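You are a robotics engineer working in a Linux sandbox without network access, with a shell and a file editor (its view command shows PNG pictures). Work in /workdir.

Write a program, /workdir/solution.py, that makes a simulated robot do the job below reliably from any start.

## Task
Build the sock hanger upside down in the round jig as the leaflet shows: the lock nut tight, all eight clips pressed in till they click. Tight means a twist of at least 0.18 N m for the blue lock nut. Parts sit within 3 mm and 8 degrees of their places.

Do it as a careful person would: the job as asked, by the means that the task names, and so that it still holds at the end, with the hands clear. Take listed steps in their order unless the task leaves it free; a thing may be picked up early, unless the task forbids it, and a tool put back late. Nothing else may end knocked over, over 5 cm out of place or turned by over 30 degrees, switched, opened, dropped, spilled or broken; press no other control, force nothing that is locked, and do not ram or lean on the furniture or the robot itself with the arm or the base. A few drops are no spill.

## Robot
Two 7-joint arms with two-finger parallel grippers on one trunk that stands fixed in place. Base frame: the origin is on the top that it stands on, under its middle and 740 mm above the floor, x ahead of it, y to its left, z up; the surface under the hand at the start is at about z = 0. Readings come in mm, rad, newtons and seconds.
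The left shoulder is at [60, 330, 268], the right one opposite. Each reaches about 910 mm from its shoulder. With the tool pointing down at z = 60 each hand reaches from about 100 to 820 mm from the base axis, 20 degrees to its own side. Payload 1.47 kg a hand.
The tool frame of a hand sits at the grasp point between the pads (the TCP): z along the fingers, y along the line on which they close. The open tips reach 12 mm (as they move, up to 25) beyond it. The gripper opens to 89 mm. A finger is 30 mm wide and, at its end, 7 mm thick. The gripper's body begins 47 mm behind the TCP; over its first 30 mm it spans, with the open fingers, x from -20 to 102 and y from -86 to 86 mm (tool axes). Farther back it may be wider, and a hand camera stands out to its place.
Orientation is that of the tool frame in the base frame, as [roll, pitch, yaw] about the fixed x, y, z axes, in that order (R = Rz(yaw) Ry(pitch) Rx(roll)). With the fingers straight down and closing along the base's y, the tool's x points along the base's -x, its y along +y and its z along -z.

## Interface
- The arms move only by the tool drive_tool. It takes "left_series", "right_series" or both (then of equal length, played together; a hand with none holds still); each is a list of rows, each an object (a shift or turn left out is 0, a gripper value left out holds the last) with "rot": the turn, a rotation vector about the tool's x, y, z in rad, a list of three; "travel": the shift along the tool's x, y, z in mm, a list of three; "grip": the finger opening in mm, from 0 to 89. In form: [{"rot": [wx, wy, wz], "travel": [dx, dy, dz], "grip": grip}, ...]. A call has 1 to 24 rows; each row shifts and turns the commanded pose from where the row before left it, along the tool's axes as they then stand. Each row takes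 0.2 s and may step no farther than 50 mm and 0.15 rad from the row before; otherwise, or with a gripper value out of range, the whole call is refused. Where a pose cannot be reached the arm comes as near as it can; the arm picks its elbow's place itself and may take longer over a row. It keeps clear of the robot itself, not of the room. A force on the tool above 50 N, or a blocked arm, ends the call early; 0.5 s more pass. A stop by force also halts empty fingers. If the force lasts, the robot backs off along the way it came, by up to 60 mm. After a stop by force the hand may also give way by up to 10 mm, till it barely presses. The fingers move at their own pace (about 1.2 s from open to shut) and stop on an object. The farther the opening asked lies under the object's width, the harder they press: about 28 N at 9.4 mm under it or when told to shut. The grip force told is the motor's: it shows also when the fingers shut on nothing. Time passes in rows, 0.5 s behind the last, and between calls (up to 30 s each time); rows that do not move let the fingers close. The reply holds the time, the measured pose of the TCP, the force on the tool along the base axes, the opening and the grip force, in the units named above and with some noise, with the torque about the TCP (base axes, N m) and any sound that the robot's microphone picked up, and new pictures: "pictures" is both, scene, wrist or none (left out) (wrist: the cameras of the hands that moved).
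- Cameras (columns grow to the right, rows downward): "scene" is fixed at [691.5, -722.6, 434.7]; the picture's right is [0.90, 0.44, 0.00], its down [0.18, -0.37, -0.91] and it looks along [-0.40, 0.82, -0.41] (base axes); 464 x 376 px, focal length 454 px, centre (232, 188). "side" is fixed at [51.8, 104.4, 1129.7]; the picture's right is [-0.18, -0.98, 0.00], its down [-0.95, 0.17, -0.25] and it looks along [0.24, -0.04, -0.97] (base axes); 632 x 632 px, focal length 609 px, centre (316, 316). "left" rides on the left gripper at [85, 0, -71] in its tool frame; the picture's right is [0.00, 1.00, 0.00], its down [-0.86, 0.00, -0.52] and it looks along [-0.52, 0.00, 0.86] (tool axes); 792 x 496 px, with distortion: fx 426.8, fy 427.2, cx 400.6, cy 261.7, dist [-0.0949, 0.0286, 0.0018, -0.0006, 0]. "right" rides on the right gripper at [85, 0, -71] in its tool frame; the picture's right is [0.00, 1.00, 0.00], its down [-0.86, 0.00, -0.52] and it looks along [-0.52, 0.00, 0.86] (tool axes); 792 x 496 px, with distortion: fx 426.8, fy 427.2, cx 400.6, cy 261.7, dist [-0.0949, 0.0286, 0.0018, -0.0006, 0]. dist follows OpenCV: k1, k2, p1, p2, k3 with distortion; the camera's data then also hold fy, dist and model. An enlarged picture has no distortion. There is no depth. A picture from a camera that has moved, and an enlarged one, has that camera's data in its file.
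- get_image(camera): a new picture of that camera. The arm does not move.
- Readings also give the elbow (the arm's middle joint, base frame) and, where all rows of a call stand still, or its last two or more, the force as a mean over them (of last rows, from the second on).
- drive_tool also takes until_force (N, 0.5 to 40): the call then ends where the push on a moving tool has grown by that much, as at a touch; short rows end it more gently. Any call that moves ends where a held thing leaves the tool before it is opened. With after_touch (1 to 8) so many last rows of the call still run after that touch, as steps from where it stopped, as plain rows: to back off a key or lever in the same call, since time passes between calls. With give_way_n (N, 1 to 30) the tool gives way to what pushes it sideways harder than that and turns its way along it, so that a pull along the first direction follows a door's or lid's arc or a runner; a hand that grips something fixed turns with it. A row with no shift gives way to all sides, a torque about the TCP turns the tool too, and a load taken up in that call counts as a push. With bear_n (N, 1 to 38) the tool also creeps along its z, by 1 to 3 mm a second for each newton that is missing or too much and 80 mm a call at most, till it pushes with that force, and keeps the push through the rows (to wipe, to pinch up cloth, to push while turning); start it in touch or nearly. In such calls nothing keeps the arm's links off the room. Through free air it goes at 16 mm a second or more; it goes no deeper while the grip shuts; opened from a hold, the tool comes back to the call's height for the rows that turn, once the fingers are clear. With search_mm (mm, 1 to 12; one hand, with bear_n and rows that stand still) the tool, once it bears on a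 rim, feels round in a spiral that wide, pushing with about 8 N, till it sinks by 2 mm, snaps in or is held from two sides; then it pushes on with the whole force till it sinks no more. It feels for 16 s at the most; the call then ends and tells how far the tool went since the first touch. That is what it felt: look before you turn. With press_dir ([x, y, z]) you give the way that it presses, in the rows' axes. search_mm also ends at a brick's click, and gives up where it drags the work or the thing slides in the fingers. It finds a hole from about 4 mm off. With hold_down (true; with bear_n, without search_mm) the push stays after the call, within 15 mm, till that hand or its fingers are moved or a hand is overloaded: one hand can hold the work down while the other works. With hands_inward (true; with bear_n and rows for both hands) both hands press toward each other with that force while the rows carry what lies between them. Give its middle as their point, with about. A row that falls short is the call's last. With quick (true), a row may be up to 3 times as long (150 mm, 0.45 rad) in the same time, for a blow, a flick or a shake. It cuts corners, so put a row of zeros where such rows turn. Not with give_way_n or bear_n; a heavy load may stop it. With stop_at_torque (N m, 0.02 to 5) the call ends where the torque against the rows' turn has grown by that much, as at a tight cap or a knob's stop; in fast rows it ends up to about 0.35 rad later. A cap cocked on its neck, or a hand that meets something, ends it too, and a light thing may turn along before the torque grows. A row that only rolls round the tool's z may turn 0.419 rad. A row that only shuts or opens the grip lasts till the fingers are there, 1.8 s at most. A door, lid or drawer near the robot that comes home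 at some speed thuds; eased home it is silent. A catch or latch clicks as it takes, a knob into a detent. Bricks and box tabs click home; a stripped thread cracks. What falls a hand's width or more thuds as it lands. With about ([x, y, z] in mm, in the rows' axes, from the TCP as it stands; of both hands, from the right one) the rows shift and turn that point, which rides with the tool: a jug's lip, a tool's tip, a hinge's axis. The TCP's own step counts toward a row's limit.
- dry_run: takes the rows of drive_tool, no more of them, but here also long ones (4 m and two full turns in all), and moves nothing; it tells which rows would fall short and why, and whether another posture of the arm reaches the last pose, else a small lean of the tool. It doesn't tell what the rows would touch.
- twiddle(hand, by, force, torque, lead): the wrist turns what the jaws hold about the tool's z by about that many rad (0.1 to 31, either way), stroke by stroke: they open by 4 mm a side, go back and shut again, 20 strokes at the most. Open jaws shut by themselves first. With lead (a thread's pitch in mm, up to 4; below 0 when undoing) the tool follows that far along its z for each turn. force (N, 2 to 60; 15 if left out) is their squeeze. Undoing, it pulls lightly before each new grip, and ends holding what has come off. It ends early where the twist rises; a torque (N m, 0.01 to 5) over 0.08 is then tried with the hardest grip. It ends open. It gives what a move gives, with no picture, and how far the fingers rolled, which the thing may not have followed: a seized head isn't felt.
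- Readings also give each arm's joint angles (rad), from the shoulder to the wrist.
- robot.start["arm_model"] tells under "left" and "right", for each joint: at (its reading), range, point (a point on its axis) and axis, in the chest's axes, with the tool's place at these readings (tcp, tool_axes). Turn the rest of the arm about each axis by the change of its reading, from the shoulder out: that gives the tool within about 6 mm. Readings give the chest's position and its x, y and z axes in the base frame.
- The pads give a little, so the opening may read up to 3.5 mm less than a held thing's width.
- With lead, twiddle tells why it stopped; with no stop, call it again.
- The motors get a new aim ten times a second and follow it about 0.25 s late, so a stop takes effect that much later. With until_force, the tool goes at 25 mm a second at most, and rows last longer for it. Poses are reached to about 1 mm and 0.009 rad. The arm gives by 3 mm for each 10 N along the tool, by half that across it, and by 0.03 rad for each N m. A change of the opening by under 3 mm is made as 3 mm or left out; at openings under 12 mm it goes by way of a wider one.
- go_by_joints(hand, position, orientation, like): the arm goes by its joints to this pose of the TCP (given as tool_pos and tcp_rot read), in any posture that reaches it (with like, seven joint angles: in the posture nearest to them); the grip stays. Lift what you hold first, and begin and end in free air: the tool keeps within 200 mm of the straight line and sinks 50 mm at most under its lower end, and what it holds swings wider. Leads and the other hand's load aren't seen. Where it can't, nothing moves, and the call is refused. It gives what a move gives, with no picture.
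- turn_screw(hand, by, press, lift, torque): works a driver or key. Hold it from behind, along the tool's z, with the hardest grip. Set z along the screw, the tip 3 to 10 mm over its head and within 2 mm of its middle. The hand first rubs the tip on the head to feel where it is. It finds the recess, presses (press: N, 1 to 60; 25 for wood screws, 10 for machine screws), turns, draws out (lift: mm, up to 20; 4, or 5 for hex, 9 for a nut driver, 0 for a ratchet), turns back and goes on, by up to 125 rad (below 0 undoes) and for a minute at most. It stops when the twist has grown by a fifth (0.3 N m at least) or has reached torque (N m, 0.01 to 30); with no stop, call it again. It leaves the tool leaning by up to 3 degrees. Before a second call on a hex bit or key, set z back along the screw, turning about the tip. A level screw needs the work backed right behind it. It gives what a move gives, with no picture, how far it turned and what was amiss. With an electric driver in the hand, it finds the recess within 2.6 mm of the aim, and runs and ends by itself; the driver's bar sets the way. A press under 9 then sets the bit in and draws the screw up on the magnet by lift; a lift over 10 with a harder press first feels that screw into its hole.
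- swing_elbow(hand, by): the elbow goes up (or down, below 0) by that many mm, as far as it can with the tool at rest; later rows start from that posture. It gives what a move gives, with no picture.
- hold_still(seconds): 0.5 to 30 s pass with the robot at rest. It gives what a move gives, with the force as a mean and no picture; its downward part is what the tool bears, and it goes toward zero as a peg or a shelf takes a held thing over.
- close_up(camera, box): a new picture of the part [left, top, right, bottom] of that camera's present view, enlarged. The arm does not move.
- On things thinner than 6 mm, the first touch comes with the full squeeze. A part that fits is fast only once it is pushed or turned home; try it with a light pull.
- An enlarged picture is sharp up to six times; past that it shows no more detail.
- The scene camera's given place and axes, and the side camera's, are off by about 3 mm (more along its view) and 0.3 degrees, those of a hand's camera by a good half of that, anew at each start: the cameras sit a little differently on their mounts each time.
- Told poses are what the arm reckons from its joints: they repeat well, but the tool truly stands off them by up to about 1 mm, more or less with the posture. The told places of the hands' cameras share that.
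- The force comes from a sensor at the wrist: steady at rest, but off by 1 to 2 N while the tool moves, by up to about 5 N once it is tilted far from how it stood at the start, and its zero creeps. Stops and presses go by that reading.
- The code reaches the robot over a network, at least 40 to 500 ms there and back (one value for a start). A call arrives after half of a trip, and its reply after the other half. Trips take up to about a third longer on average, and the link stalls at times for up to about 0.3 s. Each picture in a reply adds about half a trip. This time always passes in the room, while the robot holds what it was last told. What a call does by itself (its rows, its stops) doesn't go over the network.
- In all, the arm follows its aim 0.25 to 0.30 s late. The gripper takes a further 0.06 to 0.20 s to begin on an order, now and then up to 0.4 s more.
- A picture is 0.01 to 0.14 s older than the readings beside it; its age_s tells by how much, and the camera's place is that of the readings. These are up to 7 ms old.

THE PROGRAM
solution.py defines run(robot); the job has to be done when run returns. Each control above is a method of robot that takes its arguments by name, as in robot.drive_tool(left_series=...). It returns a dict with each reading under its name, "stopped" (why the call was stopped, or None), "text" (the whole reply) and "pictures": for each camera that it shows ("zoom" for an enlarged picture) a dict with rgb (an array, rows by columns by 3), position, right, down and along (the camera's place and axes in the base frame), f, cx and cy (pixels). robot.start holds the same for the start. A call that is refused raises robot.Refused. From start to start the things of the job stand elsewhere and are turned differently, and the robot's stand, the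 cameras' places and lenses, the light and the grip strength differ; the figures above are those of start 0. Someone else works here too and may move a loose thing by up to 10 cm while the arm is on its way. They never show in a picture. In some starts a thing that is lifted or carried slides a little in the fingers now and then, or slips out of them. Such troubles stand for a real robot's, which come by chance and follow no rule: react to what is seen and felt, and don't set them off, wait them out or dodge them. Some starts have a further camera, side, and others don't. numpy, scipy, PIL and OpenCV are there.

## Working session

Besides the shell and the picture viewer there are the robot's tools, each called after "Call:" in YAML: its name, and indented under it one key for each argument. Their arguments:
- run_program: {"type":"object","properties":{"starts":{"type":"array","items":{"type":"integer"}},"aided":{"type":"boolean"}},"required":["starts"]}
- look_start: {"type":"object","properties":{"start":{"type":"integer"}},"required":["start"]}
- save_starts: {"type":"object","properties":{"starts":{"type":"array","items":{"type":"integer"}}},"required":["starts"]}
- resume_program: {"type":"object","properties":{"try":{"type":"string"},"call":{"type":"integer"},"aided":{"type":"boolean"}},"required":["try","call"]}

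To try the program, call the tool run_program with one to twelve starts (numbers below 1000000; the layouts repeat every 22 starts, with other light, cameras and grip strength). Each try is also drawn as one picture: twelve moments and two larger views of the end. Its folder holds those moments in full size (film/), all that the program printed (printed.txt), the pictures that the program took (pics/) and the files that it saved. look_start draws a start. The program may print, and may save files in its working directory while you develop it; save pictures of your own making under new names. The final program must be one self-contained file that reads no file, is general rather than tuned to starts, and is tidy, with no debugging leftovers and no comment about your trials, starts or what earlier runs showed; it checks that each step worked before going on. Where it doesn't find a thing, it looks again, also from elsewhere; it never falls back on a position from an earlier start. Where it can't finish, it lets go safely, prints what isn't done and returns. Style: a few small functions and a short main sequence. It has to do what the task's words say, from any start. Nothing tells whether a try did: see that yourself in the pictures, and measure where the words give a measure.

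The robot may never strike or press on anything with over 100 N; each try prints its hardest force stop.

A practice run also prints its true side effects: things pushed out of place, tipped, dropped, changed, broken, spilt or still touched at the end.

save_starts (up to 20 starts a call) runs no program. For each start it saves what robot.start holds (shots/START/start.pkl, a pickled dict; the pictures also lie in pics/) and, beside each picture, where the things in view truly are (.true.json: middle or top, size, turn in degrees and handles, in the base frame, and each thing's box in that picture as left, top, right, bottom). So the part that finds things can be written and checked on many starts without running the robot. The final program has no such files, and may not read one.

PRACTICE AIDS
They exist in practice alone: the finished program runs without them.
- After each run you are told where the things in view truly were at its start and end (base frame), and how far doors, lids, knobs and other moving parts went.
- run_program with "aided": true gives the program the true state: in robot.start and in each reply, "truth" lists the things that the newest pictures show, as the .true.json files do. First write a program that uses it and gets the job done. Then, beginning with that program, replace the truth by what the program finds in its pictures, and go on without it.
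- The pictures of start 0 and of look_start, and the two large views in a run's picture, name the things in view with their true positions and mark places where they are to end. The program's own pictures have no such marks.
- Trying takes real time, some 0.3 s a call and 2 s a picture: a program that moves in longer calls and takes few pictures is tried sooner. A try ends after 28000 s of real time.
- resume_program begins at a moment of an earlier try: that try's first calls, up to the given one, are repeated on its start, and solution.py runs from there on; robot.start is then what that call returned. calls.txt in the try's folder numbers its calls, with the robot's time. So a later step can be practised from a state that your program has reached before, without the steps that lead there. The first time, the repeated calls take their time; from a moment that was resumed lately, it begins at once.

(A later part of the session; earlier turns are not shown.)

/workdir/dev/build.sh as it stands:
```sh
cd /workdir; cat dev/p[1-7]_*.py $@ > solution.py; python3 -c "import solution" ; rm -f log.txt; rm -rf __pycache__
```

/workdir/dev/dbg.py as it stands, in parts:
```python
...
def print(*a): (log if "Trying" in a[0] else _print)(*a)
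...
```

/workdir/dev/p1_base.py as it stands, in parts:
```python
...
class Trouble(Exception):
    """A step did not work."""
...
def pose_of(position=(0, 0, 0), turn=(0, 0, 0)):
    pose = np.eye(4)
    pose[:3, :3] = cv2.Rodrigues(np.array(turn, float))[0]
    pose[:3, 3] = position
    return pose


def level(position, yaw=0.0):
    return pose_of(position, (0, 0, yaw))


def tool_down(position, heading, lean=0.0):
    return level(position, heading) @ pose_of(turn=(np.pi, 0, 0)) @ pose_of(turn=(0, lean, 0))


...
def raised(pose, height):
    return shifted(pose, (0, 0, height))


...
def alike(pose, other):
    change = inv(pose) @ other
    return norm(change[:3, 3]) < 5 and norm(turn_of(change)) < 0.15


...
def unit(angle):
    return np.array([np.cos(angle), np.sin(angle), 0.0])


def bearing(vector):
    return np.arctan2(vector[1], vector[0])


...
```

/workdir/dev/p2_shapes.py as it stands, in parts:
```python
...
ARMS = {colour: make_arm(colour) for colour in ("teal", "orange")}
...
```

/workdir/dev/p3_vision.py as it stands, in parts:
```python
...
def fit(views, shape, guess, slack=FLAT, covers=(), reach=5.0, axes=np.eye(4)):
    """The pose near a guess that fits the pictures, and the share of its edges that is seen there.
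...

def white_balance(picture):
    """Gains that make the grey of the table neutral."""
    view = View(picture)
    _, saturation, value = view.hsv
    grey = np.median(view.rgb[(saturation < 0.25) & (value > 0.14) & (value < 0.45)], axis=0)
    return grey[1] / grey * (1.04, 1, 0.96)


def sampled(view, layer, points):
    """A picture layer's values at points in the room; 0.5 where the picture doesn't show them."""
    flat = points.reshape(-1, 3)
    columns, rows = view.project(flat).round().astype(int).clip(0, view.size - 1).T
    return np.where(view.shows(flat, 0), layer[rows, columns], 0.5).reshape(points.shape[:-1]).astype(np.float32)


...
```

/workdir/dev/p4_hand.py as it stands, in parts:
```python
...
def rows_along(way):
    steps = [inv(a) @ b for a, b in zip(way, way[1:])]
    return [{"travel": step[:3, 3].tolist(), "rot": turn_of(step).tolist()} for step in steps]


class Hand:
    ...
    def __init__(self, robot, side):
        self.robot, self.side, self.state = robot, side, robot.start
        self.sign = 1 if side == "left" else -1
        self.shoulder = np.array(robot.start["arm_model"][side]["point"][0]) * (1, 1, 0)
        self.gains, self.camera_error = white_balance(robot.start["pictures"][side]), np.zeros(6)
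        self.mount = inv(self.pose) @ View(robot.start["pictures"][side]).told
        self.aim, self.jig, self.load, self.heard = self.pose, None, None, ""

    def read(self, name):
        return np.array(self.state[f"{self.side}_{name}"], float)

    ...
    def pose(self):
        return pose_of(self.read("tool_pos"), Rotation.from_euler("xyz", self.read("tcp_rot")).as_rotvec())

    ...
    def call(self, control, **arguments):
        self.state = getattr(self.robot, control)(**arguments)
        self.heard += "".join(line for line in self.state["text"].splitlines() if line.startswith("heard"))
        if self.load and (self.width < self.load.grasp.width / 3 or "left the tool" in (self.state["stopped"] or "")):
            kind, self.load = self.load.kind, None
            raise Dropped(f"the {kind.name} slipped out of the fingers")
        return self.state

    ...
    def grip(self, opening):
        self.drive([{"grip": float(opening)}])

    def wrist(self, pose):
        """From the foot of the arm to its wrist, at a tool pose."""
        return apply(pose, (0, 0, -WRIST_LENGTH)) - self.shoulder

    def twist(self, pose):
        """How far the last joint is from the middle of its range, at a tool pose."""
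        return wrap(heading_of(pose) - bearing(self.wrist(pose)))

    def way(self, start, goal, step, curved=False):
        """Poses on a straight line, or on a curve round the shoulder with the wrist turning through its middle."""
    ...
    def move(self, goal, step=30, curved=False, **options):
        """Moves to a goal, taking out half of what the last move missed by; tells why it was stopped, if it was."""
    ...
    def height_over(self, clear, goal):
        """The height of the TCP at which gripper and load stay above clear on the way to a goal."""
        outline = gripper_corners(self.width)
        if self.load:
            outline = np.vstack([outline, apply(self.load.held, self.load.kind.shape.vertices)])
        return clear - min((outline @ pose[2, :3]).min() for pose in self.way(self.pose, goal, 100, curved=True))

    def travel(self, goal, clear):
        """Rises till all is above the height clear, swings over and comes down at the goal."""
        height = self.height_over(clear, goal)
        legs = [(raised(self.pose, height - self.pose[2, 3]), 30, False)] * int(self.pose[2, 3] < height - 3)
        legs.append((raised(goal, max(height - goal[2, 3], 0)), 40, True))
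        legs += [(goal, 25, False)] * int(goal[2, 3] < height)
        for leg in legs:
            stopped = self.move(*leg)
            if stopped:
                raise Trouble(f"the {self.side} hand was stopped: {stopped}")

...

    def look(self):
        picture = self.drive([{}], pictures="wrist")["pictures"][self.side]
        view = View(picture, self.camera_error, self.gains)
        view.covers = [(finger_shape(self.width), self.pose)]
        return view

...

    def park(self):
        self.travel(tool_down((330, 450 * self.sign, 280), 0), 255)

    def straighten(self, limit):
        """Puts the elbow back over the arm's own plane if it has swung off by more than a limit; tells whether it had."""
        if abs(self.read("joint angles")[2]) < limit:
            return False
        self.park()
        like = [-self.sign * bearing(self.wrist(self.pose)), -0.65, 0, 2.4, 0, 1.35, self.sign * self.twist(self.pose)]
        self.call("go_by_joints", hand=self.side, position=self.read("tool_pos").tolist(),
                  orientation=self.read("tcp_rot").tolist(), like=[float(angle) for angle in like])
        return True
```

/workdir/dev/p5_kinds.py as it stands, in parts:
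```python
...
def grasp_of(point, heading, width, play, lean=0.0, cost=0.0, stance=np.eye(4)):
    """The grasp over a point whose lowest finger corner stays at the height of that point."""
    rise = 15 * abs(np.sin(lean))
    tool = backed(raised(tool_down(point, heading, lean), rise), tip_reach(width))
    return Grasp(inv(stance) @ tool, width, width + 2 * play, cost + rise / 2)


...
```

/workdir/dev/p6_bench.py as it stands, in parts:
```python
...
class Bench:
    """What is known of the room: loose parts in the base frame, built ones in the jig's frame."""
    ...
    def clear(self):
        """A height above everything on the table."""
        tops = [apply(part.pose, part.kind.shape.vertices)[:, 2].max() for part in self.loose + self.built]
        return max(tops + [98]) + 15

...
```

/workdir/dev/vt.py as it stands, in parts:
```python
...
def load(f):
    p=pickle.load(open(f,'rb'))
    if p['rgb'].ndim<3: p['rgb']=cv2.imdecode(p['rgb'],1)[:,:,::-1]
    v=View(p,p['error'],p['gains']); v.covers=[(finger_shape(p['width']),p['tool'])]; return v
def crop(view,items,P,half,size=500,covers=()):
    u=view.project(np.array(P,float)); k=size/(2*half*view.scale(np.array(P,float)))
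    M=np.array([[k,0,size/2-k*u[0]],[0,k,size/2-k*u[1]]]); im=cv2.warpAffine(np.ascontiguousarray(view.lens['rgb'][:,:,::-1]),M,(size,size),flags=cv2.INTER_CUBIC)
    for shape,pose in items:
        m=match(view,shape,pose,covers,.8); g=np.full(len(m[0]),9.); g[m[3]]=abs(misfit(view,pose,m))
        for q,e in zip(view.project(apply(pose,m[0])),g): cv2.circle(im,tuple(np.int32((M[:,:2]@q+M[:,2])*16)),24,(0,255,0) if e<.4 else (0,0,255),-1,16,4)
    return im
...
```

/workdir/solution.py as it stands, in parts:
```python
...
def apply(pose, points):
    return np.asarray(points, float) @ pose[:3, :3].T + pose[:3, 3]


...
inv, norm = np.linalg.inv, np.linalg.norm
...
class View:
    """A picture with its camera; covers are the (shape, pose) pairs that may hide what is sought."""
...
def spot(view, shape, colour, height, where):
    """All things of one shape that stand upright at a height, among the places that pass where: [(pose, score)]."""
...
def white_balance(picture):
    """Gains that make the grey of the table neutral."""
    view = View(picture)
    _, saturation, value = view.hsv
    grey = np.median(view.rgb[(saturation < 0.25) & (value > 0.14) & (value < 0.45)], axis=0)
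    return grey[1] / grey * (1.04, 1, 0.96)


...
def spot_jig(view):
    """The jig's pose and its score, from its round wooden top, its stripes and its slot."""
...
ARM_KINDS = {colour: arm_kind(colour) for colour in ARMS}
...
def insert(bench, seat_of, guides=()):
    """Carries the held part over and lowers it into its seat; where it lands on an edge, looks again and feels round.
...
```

```bash
cd /workdir; cat dev/vt.py; cat dev/show.py; ls shots | head -30; ls shots/14 shots/14/pics; ls runs | tail -12
```

```text
import pickle,json,glob,time,sys
for f in ('p1_base','p2_shapes','p3_vision'): exec(open('/workdir/dev/%s.py'%f).read())
np.set_printoptions(precision=2,suppress=True,linewidth=150)
def draw(view,items,im=None,covers=()):
    im=view.lens['rgb'][:,:,::-1].copy() if im is None else im
    for shape,pose in items:
        m=match(view,shape,pose,covers,.8); g=np.full(len(m[0]),9.); g[m[3]]=abs(misfit(view,pose,m))
        for u,e in zip(view.project(apply(pose,m[0])),g): cv2.circle(im,tuple(np.int32(u*16)),12,(0,255,0) if e<.4 else (0,0,255),-1,16,4)
    return im
def load(f):
    p=pickle.load(open(f,'rb'))
    if p['rgb'].ndim<3: p['rgb']=cv2.imdecode(p['rgb'],1)[:,:,::-1]
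    v=View(p,p['error'],p['gains']); v.covers=[(finger_shape(p['width']),p['tool'])]; return v
def crop(view,items,P,half,size=500,covers=()):
    u=view.project(np.array(P,float)); k=size/(2*half*view.scale(np.array(P,float)))
    M=np.array([[k,0,size/2-k*u[0]],[0,k,size/2-k*u[1]]]); im=cv2.warpAffine(np.ascontiguousarray(view.lens['rgb'][:,:,::-1]),M,(size,size),flags=cv2.INTER_CUBIC)
    for shape,pose in items:
        m=match(view,shape,pose,covers,.8); g=np.full(len(m[0]),9.); g[m[3]]=abs(misfit(view,pose,m))
        for q,e in zip(view.project(apply(pose,m[0])),g): cv2.circle(im,tuple(np.int32((M[:,:2]@q+M[:,2])*16)),24,(0,255,0) if e<.4 else (0,0,255),-1,16,4)
    return im
def fits(f):
    fh=open(f,'rb'); r=[]
    while True:
        try: r.append(pickle.load(fh))
        except EOFError: return r
def tune(make,theta,cases,steps=(.6,.3,.15),free=None):
    """cases: [views, pose, slack, covers]"""
    theta=np.array(theta,float)
    def cost(t,update=False):
        sh=make(*t); tot=0
        for c in cases:
            p,_=fit(c[0],sh,c[1],c[2],c[3],reach=1.2)
            if update: c[1]=p
            for v in c[0]:
                m=match(v,sh,p,c[3],1.); g=np.full(len(m[0]),1.); g[m[3]]=abs(misfit(v,p,m)).clip(max=1)
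                tot+=np.mean(g**2/(g**2+.3**2))
        return tot/len(cases)
    best=cost(theta,True); print('start',best)
    for s in steps:
        for i in range(len(theta)):
            for d in (1,-1):
                while True:
                    t=theta.copy(); t[i]+=d*s*(1 if free is None else free[i]); c=cost(t)
                    if c<best-1e-4: theta,best=t,c
                    else: break
        best=cost(theta,True); print(s,round(best,3),theta,flush=True)
    return theta
# show.py run cols scale names...   (overlay of logged fits)
import sys,pickle,cv2,numpy as np,os
run,cols,sc=sys.argv[1],int(sys.argv[2]),float(sys.argv[3]); ims=[]
for n in sys.argv[4:]:
    r=run
    if ':' in n: r,n=n.split(':')
    f=f'/workdir/runs/{r}/v{int(n):03d}'; im=cv2.imdecode(pickle.load(open(f+'.pkl','rb'))['rgb'],1); im=cv2.resize(im,None,fx=sc,fy=sc,interpolation=3 if sc<1 else 2)
    if os.path.exists(f+'.fit') and not os.environ.get('RAW'):
        fh=open(f+'.fit','rb'); fits=[]
        while True:
            try: fits.append(pickle.load(fh))
            except EOFError: break
        best={}
        for x in fits:
            k=(x[0],tuple((x[1][:2,3]/25).round()))
            if k not in best or (x[3]<.4).mean()>(best[k][3]<.4).mean(): best[k]=x
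        for x in best.values():
            for u,e in zip(x[2],x[3]): cv2.circle(im,tuple(np.int32(((u+.5)*sc-.5)*16)),14,(0,255,0) if e<.4 else (0,0,255),-1,16,4)
    cv2.putText(im,f'{r[-7:]} {n}',(4,14),0,.5,(255,255,255),1); ims.append(im)
while len(ims)%cols: ims.append(ims[0]*0)
cv2.imwrite('/tmp/a.png',np.vstack([np.hstack(ims[r:r+cols]) for r in range(0,len(ims),cols)]))
0
1
10
11
12
13
14
15
16
17
18
19
2
3
4
5
6
7
8
9
shots/14:
pics
start.pkl

shots/14/pics:
000_left.json
000_left.png
000_left.true.json
000_right.json
000_right.png
000_right.true.json
000_scene.json
000_scene.png
000_scene.true.json
000_side.json
000_side.png
000_side.true.json
016_start0
016_start9
017_start9
018_start0
019_start0
020_start11
020_start14
020_start16
020_start19
020_start4
020_start9
021_start4
```

```bash
cd /workdir; sh dev/build.sh; python3 - <<'E'
import pickle, numpy as np, cv2
import solution as S
ims=[]
for s in range(20):
    st=pickle.load(open(f"shots/{s}/start.pkl","rb"))
    for side in ("left","right"):
        p=st["pictures"][side]
        g=S.white_balance(p)
        im=cv2.resize(p["rgb"],(198,124),interpolation=cv2.INTER_AREA)
        cv2.putText(im,f"{s}{side[0]} {g[0]:.2f} {g[2]:.2f}",(3,14),0,0.45,(255,255,0),1)
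        ims.append(im)
rows=[np.hstack(ims[i:i+8]) for i in range(0,40,8)]
cv2.imwrite("/tmp/a.png",np.vstack(rows)[:,:,::-1])
E
```

```text
(no output)
```

View /tmp/a.png

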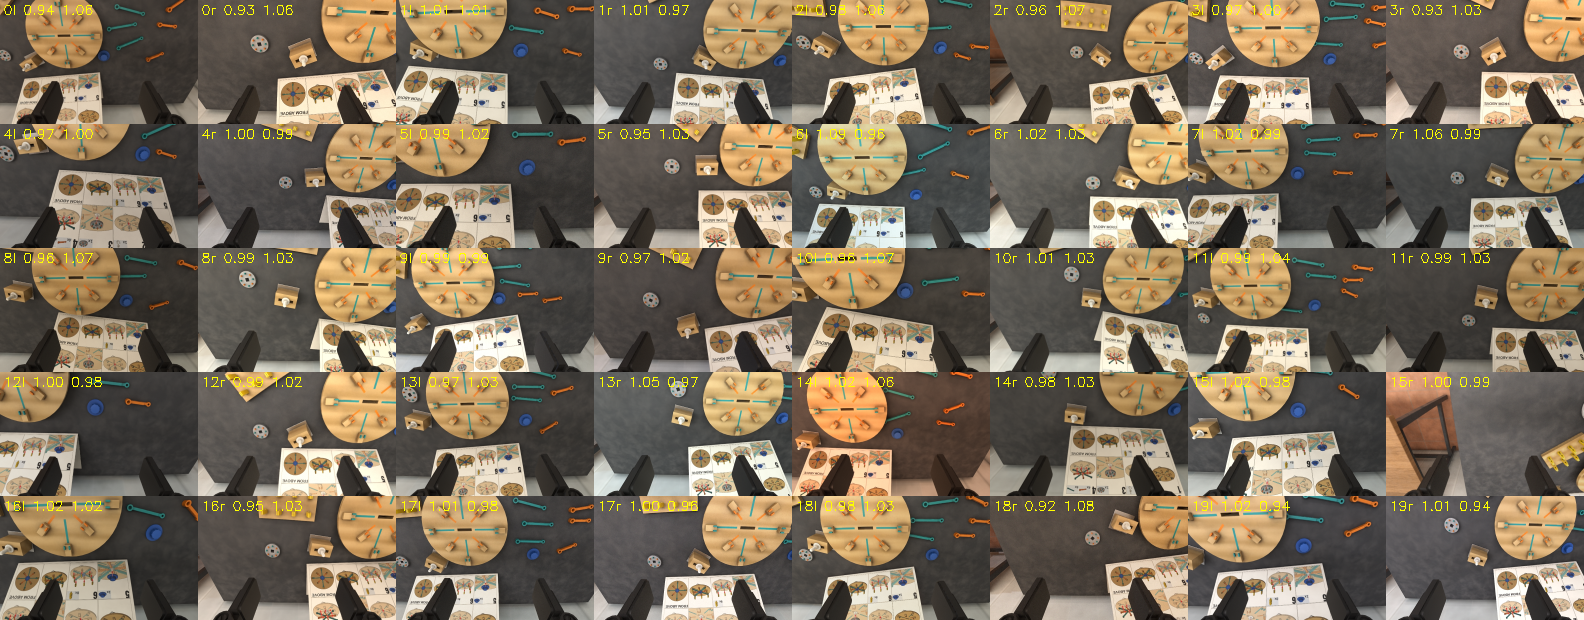

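Call:
save_starts:
  starts: [22,23,24,25,26,27,28,29,30,31,32,33,34,35,36,37,38,39,40,41]

```text
shots/22: start.pkl, pics/000_scene.true.json, pics/000_right.true.json, pics/000_left.true.json, pics/000_side.true.json
shots/23: start.pkl, pics/000_scene.true.json, pics/000_right.true.json, pics/000_left.true.json, pics/000_side.true.json
shots/24: start.pkl, pics/000_scene.true.json, pics/000_right.true.json, pics/000_left.true.json, pics/000_side.true.json
shots/25: start.pkl, pics/000_scene.true.json, pics/000_right.true.json, pics/000_left.true.json, pics/000_side.true.json
shots/26: start.pkl, pics/000_scene.true.json, pics/000_right.true.json, pics/000_left.true.json, pics/000_side.true.json
shots/27: start.pkl, pics/000_scene.true.json, pics/000_right.true.json, pics/000_left.true.json, pics/000_side.true.json
shots/28: start.pkl, pics/000_scene.true.json, pics/000_right.true.json, pics/000_left.true.json, pics/000_side.true.json
shots/29: start.pkl, pics/000_scene.true.json, pics/000_right.true.json, pics/000_left.true.json, pics/000_side.true.json
shots/30: start.pkl, pics/000_scene.true.json, pics/000_right.true.json, pics/000_left.true.json, pics/000_side.true.json
shots/31: start.pkl, pics/000_scene.true.json, pics/000_right.true.json, pics/000_left.true.json, pics/000_side.true.json
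shots/32: start.pkl, pics/000_scene.true.json, pics/000_right.true.json, pics/000_left.true.json, pics/000_side.true.json
shots/33: start.pkl, pics/000_scene.true.json, pics/000_right.true.json, pics/000_left.true.json, pics/000_side.true.json
shots/34: start.pkl, pics/000_scene.true.json, pics/000_right.true.json, pics/000_left.true.json, pics/000_side.true.json
shots/35: start.pkl, pics/000_scene.true.json, pics/000_right.true.json, pics/000_left.true.json, pics/000_side.true.json
shots/36: start.pkl, pics/000_scene.true.json, pics/000_right.true.json, pics/000_left.true.json, pics/000_side.true.json
shots/37: start.pkl, pics/000_scene.true.json, pics/000_right.true.json, pics/000_left.true.json, pics/000_side.true.json
shots/38: start.pkl, pics/000_scene.true.json, pics/000_right.true.json, pics/000_left.true.json, pics/000_side.true.json
shots/39: start.pkl, pics/000_scene.true.json, pics/000_right.true.json, pics/000_left.true.json, pics/000_side.true.json
shots/40: start.pkl, pics/000_scene.true.json, pics/000_right.true.json, pics/000_left.true.json, pics/000_side.true.json
shots/41: start.pkl, pics/000_scene.true.json, pics/000_right.true.json, pics/000_left.true.json, pics/000_side.true.json
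```

Call:
save_starts:
  starts: [44,45,46,47,48,49,50,51,52,53,54,55,56,57,58,59,60,61,62,63]

```text
shots/44: start.pkl, pics/000_scene.true.json, pics/000_right.true.json, pics/000_left.true.json, pics/000_side.true.json
shots/45: start.pkl, pics/000_scene.true.json, pics/000_right.true.json, pics/000_left.true.json, pics/000_side.true.json
shots/46: start.pkl, pics/000_scene.true.json, pics/000_right.true.json, pics/000_left.true.json, pics/000_side.true.json
shots/47: start.pkl, pics/000_scene.true.json, pics/000_right.true.json, pics/000_left.true.json, pics/000_side.true.json
shots/48: start.pkl, pics/000_scene.true.json, pics/000_right.true.json, pics/000_left.true.json, pics/000_side.true.json
shots/49: start.pkl, pics/000_scene.true.json, pics/000_right.true.json, pics/000_left.true.json, pics/000_side.true.json
shots/50: start.pkl, pics/000_scene.true.json, pics/000_right.true.json, pics/000_left.true.json, pics/000_side.true.json
shots/51: start.pkl, pics/000_scene.true.json, pics/000_right.true.json, pics/000_left.true.json, pics/000_side.true.json
shots/52: start.pkl, pics/000_scene.true.json, pics/000_right.true.json, pics/000_left.true.json, pics/000_side.true.json
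shots/53: start.pkl, pics/000_scene.true.json, pics/000_right.true.json, pics/000_left.true.json, pics/000_side.true.json
shots/54: start.pkl, pics/000_scene.true.json, pics/000_right.true.json, pics/000_left.true.json, pics/000_side.true.json
shots/55: start.pkl, pics/000_scene.true.json, pics/000_right.true.json, pics/000_left.true.json, pics/000_side.true.json
shots/56: start.pkl, pics/000_scene.true.json, pics/000_right.true.json, pics/000_left.true.json, pics/000_side.true.json
shots/57: start.pkl, pics/000_scene.true.json, pics/000_right.true.json, pics/000_left.true.json, pics/000_side.true.json
shots/58: start.pkl, pics/000_scene.true.json, pics/000_right.true.json, pics/000_left.true.json, pics/000_side.true.json
shots/59: start.pkl, pics/000_scene.true.json, pics/000_right.true.json, pics/000_left.true.json, pics/000_side.true.json
shots/60: start.pkl, pics/000_scene.true.json, pics/000_right.true.json, pics/000_left.true.json, pics/000_side.true.json
shots/61: start.pkl, pics/000_scene.true.json, pics/000_right.true.json, pics/000_left.true.json, pics/000_side.true.json
shots/62: start.pkl, pics/000_scene.true.json, pics/000_right.true.json, pics/000_left.true.json, pics/000_side.true.json
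shots/63: start.pkl, pics/000_scene.true.json, pics/000_right.true.json, pics/000_left.true.json, pics/000_side.true.json
```

```bash
cd /workdir; cat > /tmp/wb.py <<'E'
import pickle, numpy as np, cv2, sys
sys.path.insert(0,'/workdir')
import solution as S
def wb(p):
    rgb=cv2.blur(p["rgb"].astype(np.float32),(5,5)).reshape(-1,3)
    v=rgb.max(1)
    dark=rgb[(v>np.percentile(v,12))&(v<np.percentile(v,45))]
    return np.median(dark[:,1:2]/dark.clip(1),axis=0)*(1.04,1,0.96)
ims=[]
for s in list(range(22,42))+list(range(44,64))+[14,15,6,18]:
    st=pickle.load(open(f"shots/{s}/start.pkl","rb"))
    for side in ("left","right"):
        p=st["pictures"][side]
        g=S.white_balance(p); h=wb(p)
        im=cv2.resize(p["rgb"],(144,90),interpolation=cv2.INTER_AREA)
        cv2.putText(im,f"{s}{side[0]} {h[0]:.2f} {h[2]:.2f}",(3,12),0,0.42,(255,255,0),1)
        if abs(g-h).max()>0.04: print(s,side,g.round(2),h.round(2))
        ims.append(im)
rows=[np.hstack(ims[i:i+11]) for i in range(0,88,11)]
cv2.imwrite("/tmp/a.png",np.vstack(rows)[:,:,::-1])
E
python3 /tmp/wb.py
```

```text
25 left [1.04 1.   1.07] [0.86 1.   1.14]
14 left [1.02 1.   1.06] [0.78 1.   1.19]
```

View /tmp/a.png

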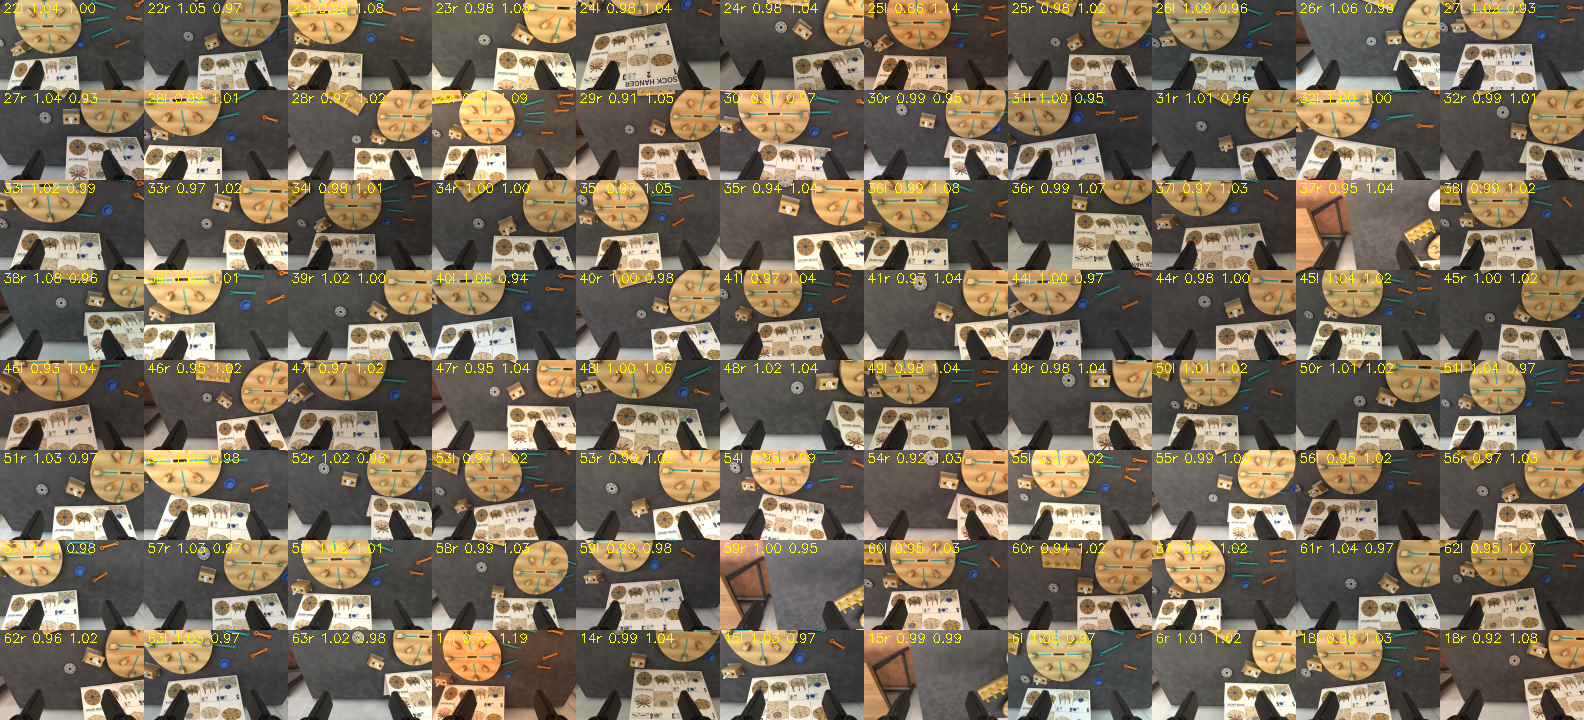

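```bash
cd /workdir; python3 - <<'E'
import re
f='dev/p3_vision.py'; s=open(f).read()
old=s[s.index('def white_balance'):s.index('def sampled')]
new='''def white_balance(picture):
    """Gains that make the grey of the table, the darker part of a picture, neutral."""
    rgb = cv2.blur(picture["rgb"].astype(np.float32), (5, 5)).reshape(-1, 3)
    darker = rgb[np.argsort(rgb.max(1))[len(rgb) // 8:len(rgb) * 4 // 9]]
    return np.median(darker[:, 1:2] / darker.clip(1), axis=0) * (1.04, 1, 0.96)


'''
open(f,'w').write(s.replace(old,new))
E
sh dev/build.sh; python3 -c "
import json; t=json.load(open('shots/25/pics/000_left.true.json')); print(json.dumps(t)[:1500])"
```

```text
{"time_s": 0.0, "things": [{"name": "white hanger hook", "centre": [490.0, -181.0, 50.0], "size": [44.0, 26.0, 91.0], "yaw": -59.0, "tilt": 0, "foot_top_z": [4.0, 96.0], "box": [60, 242, 105, 281]}, {"name": "grey pinned hub", "centre": [496.0, -301.0, 9.0], "size": [59.0, 59.0, 17.0], "yaw": -54.0, "tilt": 0, "foot_top_z": [0.0, 17.0], "box": [-9, 212, 51, 263]}, {"name": "long teal arm", "centre": [215.0, 204.0, 8.0], "size": [123.0, 18.0, 15.0], "yaw": -57.0, "tilt": 0, "foot_top_z": [0.0, 15.0]}, {"name": "short orange arm", "centre": [219.0, 373.0, 8.0], "size": [87.0, 18.0, 15.0], "yaw": -52.0, "tilt": 0, "foot_top_z": [0.0, 15.0]}, {"name": "long teal arm", "centre": [295.0, 293.0, 8.0], "size": [123.0, 18.0, 15.0], "yaw": -91.0, "tilt": 0, "foot_top_z": [0.0, 15.0], "box": [515, 18, 655, 46]}, {"name": "short orange arm", "centre": [297.0, 426.0, 8.0], "size": [87.0, 18.0, 15.0], "yaw": -83.0, "tilt": 0, "foot_top_z": [0.0, 15.0], "box": [678, 24, 781, 60]}, {"name": "long teal arm", "centre": [338.0, 280.0, 8.0], "size": [123.0, 18.0, 15.0], "yaw": -84.0, "tilt": 0, "foot_top_z": [0.0, 15.0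], "box": [495, 66, 631, 103]}, {"name": "short orange arm", "centre": [349.0, 416.0, 8.0], "size": [87.0, 18.0, 15.0], "yaw": -99.0, "tilt": 0, "foot_top_z": [0.0, 15.0], "box": [655, 83, 742, 117]}, {"name": "long teal arm", "centre": [434.0, 251.0, 8.0], "size": [123.0, 18.0, 15.0], "yaw": -93.0, "tilt": 0, "foot_top_z": [0.0, 15.0], "box": [460, 169, 577, 193]}, {"name": "short
```

```bash
cd /workdir; cat > dev/t_spot.py <<'E'
import pickle, numpy as np, cv2, sys, json, glob, time
sys.path.insert(0,'/workdir')
import solution as S
NAMES={"white hanger hook":S.HOOKS,"grey pinned hub":S.HUBS,"long teal arm":S.ARM_KINDS["teal"],"short orange arm":S.ARM_KINDS["orange"]}
starts=[int(a) for a in sys.argv[1:]]
for s in starts:
    st=pickle.load(open(f"shots/{s}/start.pkl","rb")); out=[]
    for side in ("left","right"):
        p=st["pictures"][side]; v=S.View(p,gains=S.white_balance(p))
        T=json.load(open(f"shots/{s}/pics/000_{side}.true.json"))["things"]
        allT=json.load(open(f"shots/{s}/pics/000_side.true.json"))["things"]
        kindof=lambda t: NAMES.get(t["name"]) or (S.NUTS if "nut" in t["name"] else S.CLIPS if "clip" in t["name"] and "tray" not in t["name"] else None)
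        jig=[t for t in allT if "jig" in t["name"]][0]; c=np.array(jig["centre"])
        j,sc=S.spot_jig(v); out.append("%s jig %.2f/%.0f"%(side[0],sc,np.linalg.norm((j[:3,3]-c)[:2])))
        for k in S.ORDER:
            if k.side!=side: continue
            f=S.spot(v,k.waiting,k.colour,k.rest,lambda q:40<q[0]<720 and abs(q[1])<760 and np.linalg.norm((q-c)[:2])>110)
            mids=[S.apply(q,k.shape.middle)[:2] for q,_ in f]
            for t in T:
                if kindof(t) is k and "box" in t and t["box"][0]>8 and t["box"][1]>8 and t["box"][2]<784 and t["box"][3]<330:
                    d=[np.linalg.norm(m-t["centre"][:2]) for m in mids]
                    out.append("%s %.2f"%(k.name[:2],f[int(np.argmin(d))][1]) if d and min(d)<10 else "MISS "+k.name)
            for m,(q,sc) in zip(mids,f):
                if min(np.linalg.norm(m-t["centre"][:2]) for t in allT+T if kindof(t) is k)>10: out.append("FALSE %s %s %.2f"%(k.name,m.round(),sc))
    print(s," ".join(out),flush=True)
E
export OMP_NUM_THREADS=1 OPENBLAS_NUM_THREADS=1; (python3 dev/t_spot.py 14 $(seq 22 41) > /tmp/s1.txt 2>&1 &  python3 dev/t_spot.py $(seq 44 63) > /tmp/s2.txt 2>&1; wait); cat /tmp/s1.txt /tmp/s2.txt
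```

```text
Traceback (most recent call last):
  File "/workdir/dev/t_spot.py", line 13, in <module>
    jig=[t for t in allT if "jig" in t["name"]][0]; c=np.array(jig["centre"])
        ~~~~~~~~~~~~~~~~~~~~~~~~~~~~~~~~~~~~~~~^^^
IndexError: list index out of range
Traceback (most recent call last):
  File "/workdir/dev/t_spot.py", line 13, in <module>
    jig=[t for t in allT if "jig" in t["name"]][0]; c=np.array(jig["centre"])
        ~~~~~~~~~~~~~~~~~~~~~~~~~~~~~~~~~~~~~~~^^^
IndexError: list index out of range
```

```bash
cd /workdir; python3 -c "
import json; t=json.load(open('shots/25/pics/000_side.true.json'))['things']; print([(x['name'],x['centre']) for x in t if 'arm' not in x['name']])"
```

```text
[('white hanger hook', [490.0, -181.0, 50.0]), ('grey pinned hub', [496.0, -301.0, 9.0]), ('yellow swivel clip', [273.0, -183.0, 31.0]), ('yellow swivel clip', [255.0, -226.0, 31.0]), ('yellow swivel clip', [237.0, -268.0, 31.0]), ('yellow swivel clip', [219.0, -310.0, 31.0]), ('yellow swivel clip', [319.0, -203.0, 31.0]), ('yellow swivel clip', [301.0, -245.0, 31.0])]
```

```bash
cd /workdir; python3 - <<'E'
import json,glob
for s in (25,26,47):
    names=set()
    for f in glob.glob(f'shots/{s}/pics/*.true.json'):
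        t=json.load(open(f)); names|={(x['name'],tuple(x['centre'])) for x in t['things'] if 'arm' not in x['name'] and 'swivel' not in x['name']}; k=t.keys()
    print(names,k)
E
```

```text
{('white hanger hook', (490.0, -181.0, 50.0)), ('grey pinned hub', (496.0, -301.0, 9.0))} dict_keys(['time_s', 'things'])
{('grey pinned hub', (492.0, -349.0, 9.0)), ('white hanger hook', (460.0, -225.0, 50.0))} dict_keys(['time_s', 'things'])
{('white hanger hook', (490.0, -181.0, 50.0)), ('grey pinned hub', (496.0, -301.0, 9.0))} dict_keys(['time_s', 'things'])
```

```bash
cd /workdir; python3 - <<'E'
f='dev/t_spot.py'; s=open(f).read()
s=s.replace('''        jig=[t for t in allT if "jig" in t["name"]][0]; c=np.array(jig["centre"])
        j,sc=S.spot_jig(v); out.append("%s jig %.2f/%.0f"%(side[0],sc,np.linalg.norm((j[:3,3]-c)[:2])))''','''        j,sc=S.spot_jig(v); c=j[:3,3]; out.append("%s J%.2f"%(side[0],sc))''')
s=s.replace('''if min(np.linalg.norm(m-t["centre"][:2]) for t in allT+T if kindof(t) is k)>10: out.append("FALSE %s %s %.2f"%(k.name,m.round(),sc))''','''if min([np.linalg.norm(m-t["centre"][:2]) for t in allT+T if kindof(t) is k]+[99])>10: out.append("?%s%s%.2f"%(k.name[:2],m.round().astype(int).tolist(),sc))''')
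open(f,'w').write(s)
E
export OMP_NUM_THREADS=1 OPENBLAS_NUM_THREADS=1; (python3 dev/t_spot.py 14 $(seq 22 41) > /tmp/s1.txt 2>&1 &  python3 dev/t_spot.py $(seq 44 63) > /tmp/s2.txt 2>&1; wait); cat /tmp/s1.txt /tmp/s2.txt | sed 's/ 0\././g' | cut -c1-200
```

```text
14 l J0.99 te.71 te.66 or.87 or.97 ?lo[496, 337]0.80 r J0.99 ho.87
22 l J0.98 te.82 te.91 or.87 or.89 ?lo[479, 202]0.69 r J1.00 ho.87 hu.70
23 l J1.00 te.68 or.94 or.91 or.87 ?lo[503, 256]0.86 r J0.97 ho.73 hu.78
24 l J1.00 or.83 ?lo[457, 275]0.82 r J1.00 ho.84 hu.65
25 l J1.00 te.93 MISS teal arm te.78 or.90 or.94 or.94 ?lo[505, 271]0.81 r J1.00 ho.82 hu.80 cl.92 cl.85 ?cl[279, -286]0.85
26 l J1.00 te.68 te.92 or.95 ?lo[499, 166]0.77 r J1.00 ho.89 hu.70 cl.90
27 l J1.00 te.95 te.80 or.97 ?lo[450, 316]0.83 r J0.99 ho.88 hu.66
28 l J0.99 te.59 or.96 ?lo[547, 255]0.78 r J1.00 ho.85 hu.87 cl.86 cl.84 cl.83 cl.83 ?cl[272, -313]0.93 ?cl[296, -274]0.95
29 l J1.00 te.69 te.70 te.68 or.94 or.92 or.99 or.84 ?lo[463, 131]0.72 r J0.99 ho.81 hu.74
30 l J0.97 te.86 MISS teal arm or.96 ?lo[472, 240]0.73 r J1.00 ho.89 ?ho[527, -602]0.55 hu.67
31 l J0.99 te.97 or.82 or.95 ?lo[447, 312]0.85 r J1.00 hu.74 cl.87 cl.79 ?cl[286, -156]0.91
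32 l J0.99 te.85 or.86 ?lo[469, 210]0.72 r J0.99 ho.77 hu.77
33 l J1.00 MISS teal arm ?lo[469, 305]0.82 r J0.99 ho.86 hu.71
34 l J1.00 MISS teal arm te.66 te.72 or.86 or.92 ?lo[482, 359]0.88 r J1.00 ho.83 hu.75 ?cl[324, -179]0.77 ?cl[347, -218]0.84
35 l J1.00 te.93 te.64 or.89 or.93 ?lo[450, 279]0.89 r J0.86 ho.86
36 l J0.99 te.58 or.74 ?lo[496, 340]0.75 r J0.99 ho.89
37 l J0.96 or.79 ?lo[493, 13]0.85 r J0.36 cl.85 cl.76 cl.75 cl.77 cl.74 cl.69 ?cl[297, -394]0.71 ?cl[321, -434]0.62
38 l J1.00 te.76 te.72 or.82 ?lo[450, 319]0.87 r J1.00 ho.87 hu.73 cl.82 cl.88 ?cl[355, -322]0.81 ?cl[358, -276]0.82
39 l J0.97 te.84 te.66 or.87 ?lo[485, 321]0.74 r J0.99 ho.84 hu.78
40 l J0.93 te.87 MISS teal arm or.81 ?lo[489, 307]0.80 r J0.99 ho.83 hu.87 cl.79 cl.88 ?cl[290, -284]0.91 ?cl[301, -329]0.91
41 l J1.00 te.85 MISS teal arm or.88 or.92 ?lo[477, 253]0.86 r J1.00 ho.85 hu.74
44 l J1.00 te.94 or.98 ?lo[478, 205]0.83 r J0.99 ho.88 hu.64
45 l J1.00 te.95 te.76 or.93 or.95 or.96 ?lo[502, 259]0.84 r J1.00 ho.82 hu.92
46 l J0.99 MISS teal arm or.82 ?lo[457, 276]0.78 r J1.00 ho.84 hu.75 cl.89 cl.85 cl.86 cl.86 cl.97 cl.95 ?cl[297, -316]0.97 ?cl[301, -270]0.91
47 l J1.00 te.58 ?lo[505, 272]0.83 r J0.99 ho.83 hu.71
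48 l J1.00 te.91 or.84 ?lo[501, 163]0.82 r J0.00 ho.74 hu.69
49 l J0.99 te.84 te.65 or.91 or.95 ?lo[454, 316]0.80 r J0.99 ho.86 hu.73
50 l J1.00 MISS teal arm te.90 or.91 ?lo[544, 257]0.88 r J1.00 ho.81 hu.87
51 l J1.00 te.92 te.90 te.81 or.97 or.84 ?lo[465, 131]0.82 r J1.00 ho.84 hu.80
52 l J0.98 MISS teal arm or.98 ?lo[473, 240]0.85 r J1.00 ho.85 hu.68
53 l J0.99 te.87 MISS teal arm te.66 or.80 or.83 ?lo[447, 310]0.66 r J0.99 hu.76 cl.82
54 l J1.00 te.86 te.83 or.79 ?lo[467, 208]0.76 r J0.99 ho.83
55 l J0.96 te.93 te.87 MISS teal arm or.86 or.84 or.80 ?lo[473, 305]0.83 r J0.99 ho.64 hu.80
56 l J1.00 te.84 te.71 or.97 or.84 ?lo[481, 357]0.88 r J1.00 ho.82 hu.81 ?cl[320, -185]0.90 ?cl[344, -225]0.80
57 l J1.00 te.88 or.96 ?lo[448, 278]0.85 r J1.00 ho.87 hu.78
58 l J1.00 MISS teal arm or.86 ?lo[498, 340]0.82 r J1.00 hu.70
59 l J1.00 or.89 ?lo[491, 12]0.91 r J0.00 ?cl[299, -388]0.58 ?cl[327, -425]0.71
60 l J1.00 te.68 te.74 or.83 ?lo[447, 319]0.83 r J1.00 ho.84 hu.80 cl.89 cl.83 cl.85 cl.93 cl.83 cl.95 ?cl[359, -318]0.94 ?cl[363, -272]0.93
61 l J1.00 te.99 te.69 te.94 or.87 or.83 or.97 ?lo[484, 319]0.82 r J1.00 ho.86 hu.84
62 l J1.00 te.74 MISS teal arm or.84 ?lo[493, 308]0.83 r J1.00 ho.85 hu.73
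63 l J1.00 te.76 or.98 ?lo[474, 253]0.87 r J1.00 ho.86
```

```bash
cd /workdir; cat > /tmp/t.py <<'E'
exec(open('/workdir/dev/vt.py').read())
ims=[]
for s in (25,30,33,34,40,41,46,50,52,53,55,58):
    st=pickle.load(open(f"/workdir/shots/{s}/start.pkl","rb")); p=st["pictures"]["left"]; v=View(p,gains=white_balance(p))
    T=[t for t in json.load(open(f"/workdir/shots/{s}/pics/000_left.true.json"))["things"] if "teal" in t["name"] and "box" in t and t["box"][1]>8 and t["box"][2]<784]
    r=[]
    for t in T:
        fs=[fit([v],ARMS["teal"],level((*t["centre"][:2],0),np.radians(t["yaw"])+f)@pose_of((-53.7,0,0)),reach=4) for f in (0,np.pi)]
        r.append(max(fs,key=lambda f:f[1]))
    q,sc=min(r,key=lambda f:f[1]); print(s,round(sc,2),end="; ")
    im=crop(v,[(ARMS["teal"],q)],apply(q,(53,0,5)),75,520)[170:350]; cv2.putText(im,f"{s} {sc:.2f}",(3,14),0,.5,(255,255,255),1); ims.append(im)
cv2.imwrite('/tmp/a.png',np.vstack([np.hstack(ims[i:i+3]) for i in range(0,12,3)]))
E
python3 /tmp/t.py
```

```text
25 0.69; 30 0.47; 33 0.47; 34 0.52; 40 0.41; 41 0.54; 46 0.49; 50 0.52; 52 0.62; 53 0.44; 55 0.47; 58 0.52; 
```

View /tmp/a.png

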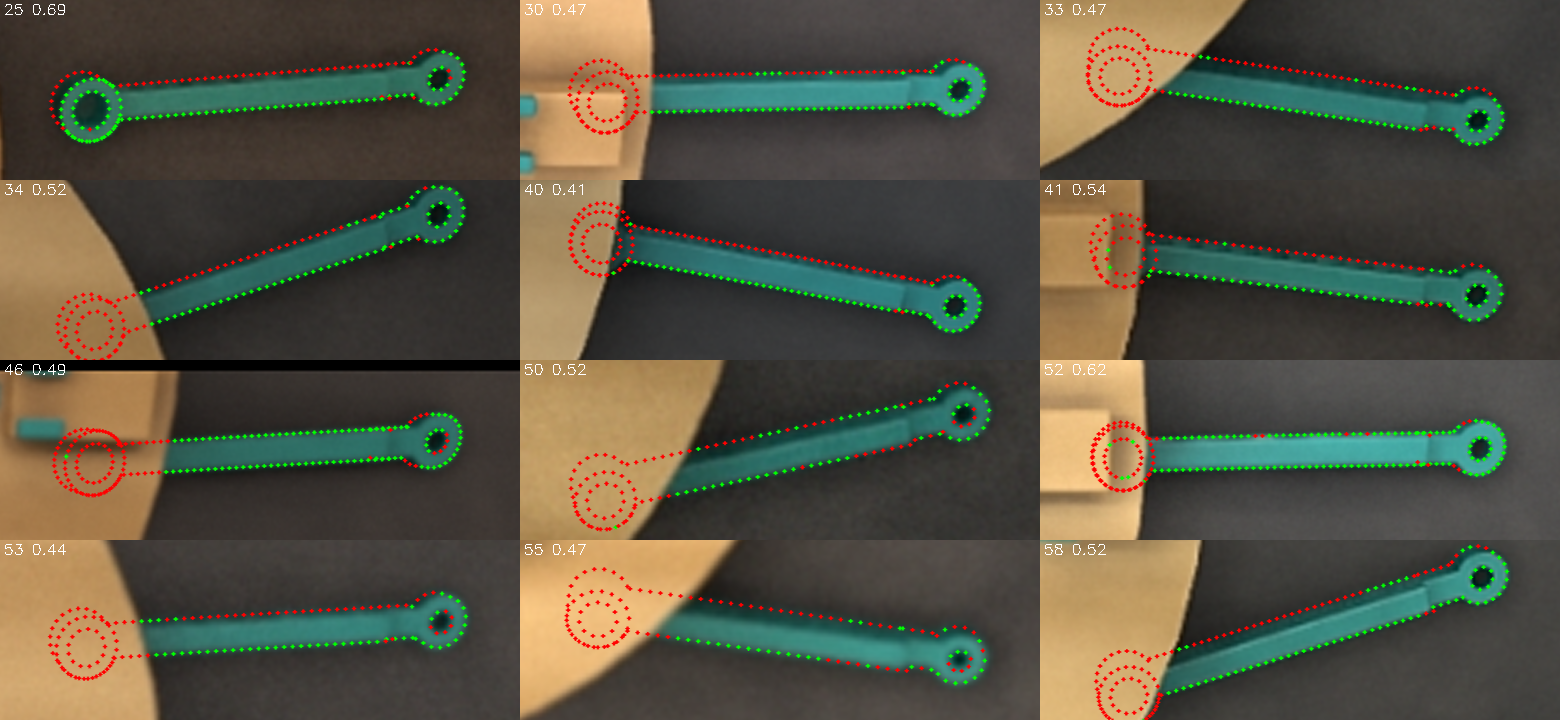

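```bash
cd /workdir; python3 - <<'E'
f='dev/p4_hand.py'; s=open(f).read()
old=s[s.index('    def travel('):s.index('    def look(')]
new='''    def route(self, goal, clear):
        """The poses over the hand and over a goal between which all is above the height clear."""
        height = self.height_over(clear, goal)
        return [raised(pose, max(height - pose[2, 3], 0)) for pose in (self.pose, goal)]

    def travel(self, goal, clear):
        """Rises, swings over and comes down at a goal; tells whether it got there."""
        lifted, above = self.route(goal, clear)
        stopped = lifted[2, 3] > self.pose[2, 3] + 3 and self.move(lifted)
        stopped = stopped or self.move(above, step=40, curved=True)
        if not stopped and alike(self.pose, above) and above[2, 3] > goal[2, 3]:
            stopped = self.move(goal, step=25)
        if stopped:
            raise Trouble(f"the {self.side} hand was stopped: {stopped}")
        return alike(self.pose, goal)

    def reaches(self, goal, clear, opening=None):
        """Asks the robot whether it could travel to a goal."""
        lifted, above = self.route(goal, clear)
        swing = self.way(lifted, above, 40, curved=True)
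        rows = rows_along([self.pose] + swing[:-1][::len(swing) // 16 + 1] + [above, goal])
        rows[0].update({"grip": float(opening)} if opening else {})
        return "every row is in reach" in self.robot.dry_run(**{self.side + "_series": rows})["text"]

'''
s=s.replace(old,new)
old=s[s.index('    def park('):]
new='''    def park(self):
        self.travel(self.berth, 255)

    def straighten(self, limit):
        """Puts the elbow back over the arm's own plane if it has swung off by more than a limit; tells whether it had."""
        if abs(self.read("joint angles")[2]) < limit:
            return False
        self.park()
        like = [-self.sign * bearing(self.wrist(self.berth)), -0.65, 0, 2.4, 0, 1.35, self.sign * self.twist(self.berth)]
        self.call("go_by_joints", hand=self.side, position=self.berth[:3, 3].tolist(), like=[float(angle) for angle in like],
                  orientation=Rotation.from_matrix(self.berth[:3, :3]).as_euler("xyz").tolist())
        return True
'''
s=s.replace(old,new)
s=s.replace('''        self.aim, self.jig, self.load, self.heard = self.pose, None, None, ""
''','''        self.berth = tool_down((330, 450 * self.sign, 280), 0)
        self.aim, self.jig, self.load, self.heard = self.pose, None, None, ""
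''')
open(f,'w').write(s)
E
cat dev/x3.py
cat > dev/x4.py <<'E'

def log(*a): print(*a)
def run(robot):
    b = Bench(robot); h = b.hands["left"]; b.hands["right"].park(); h.park()
    print(h.straighten(0), h.read("joint angles"))
    for mode in ("open", "row22", "real22"):
        if mode == "real22": h.grip(22)
        print(mode)
        for az in (-0.6, 0.3):
            for lean in (-20, -28, -34, -40):
                out = []
                for r in range(58, 100, 6):
                    tool = grasp_of(h.shoulder + r * unit(az) + (0, 0, 2), az, 22, 0, np.radians(lean)).tool
                    out.append("%d%s" % (r, "+" if h.reaches(tool, 113, 22 if mode == "row22" else None) else "-"))
                print(az, lean, " ".join(out))
        out = []
        for r in range(100, 150, 5):
            for side in (1, -1):
                tool = grasp_of(h.shoulder + r * unit(0) + (0, 0, 2), side * np.pi / 2, 8, 0, 0).tool
                out.append("%d%s" % (r, "+" if h.reaches(tool, 113, 22 if mode == "row22" else None) else "-"))
        print("cross", " ".join(out))
E
sh dev/build.sh dev/x4.py
```

```text
def log(*a): pass
def run(robot):
    b = Bench(robot); b.jig = level((365, -50, 0), np.pi / 2)
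    for h in b.hands.values(): h.jig = b.jig
    h = b.use("left"); h.park(); h.straighten(0); b.go(tool_down((350, 330, 200), 0)); texts = set()
    print(h.read("joint angles"))
    def test(tool):
        way = [h.pose] + h.way(h.pose, raised(backed(tool, 50), 80), 40, True)[1:] + [backed(tool, 50), tool]
        t = robot.dry_run(left_series=rows_along(way))["text"]
        if "every row is in reach" in t: return "ok"
        if len(texts) < 5: texts.add(t[:330])
        return "XX"
    for lean in (20, 26, 30, 34, 38):
        print("pitch", lean, " ".join("%d:%s" % (r, test(grasp_of(h.shoulder + (r, 0, 2), 0, 22, 0, -np.radians(lean)).tool)) for r in (60, 70, 80, 90, 100, 110, 120, 130, 140)))
    for hd in (np.pi / 2, -np.pi / 2):
      for lean in (20, 26, 32, 38):
        print("roll", lean, " ".join("%d:%s" % (r, test(backed(pose_of(h.shoulder + (r, 0, 6), (0, np.radians(lean), 0)) @ tool_down((0, 0, 0), hd), 25))) for r in (60, 70, 80, 90, 100, 110, 120, 130, 140)))
    for t in texts: print(t)
```

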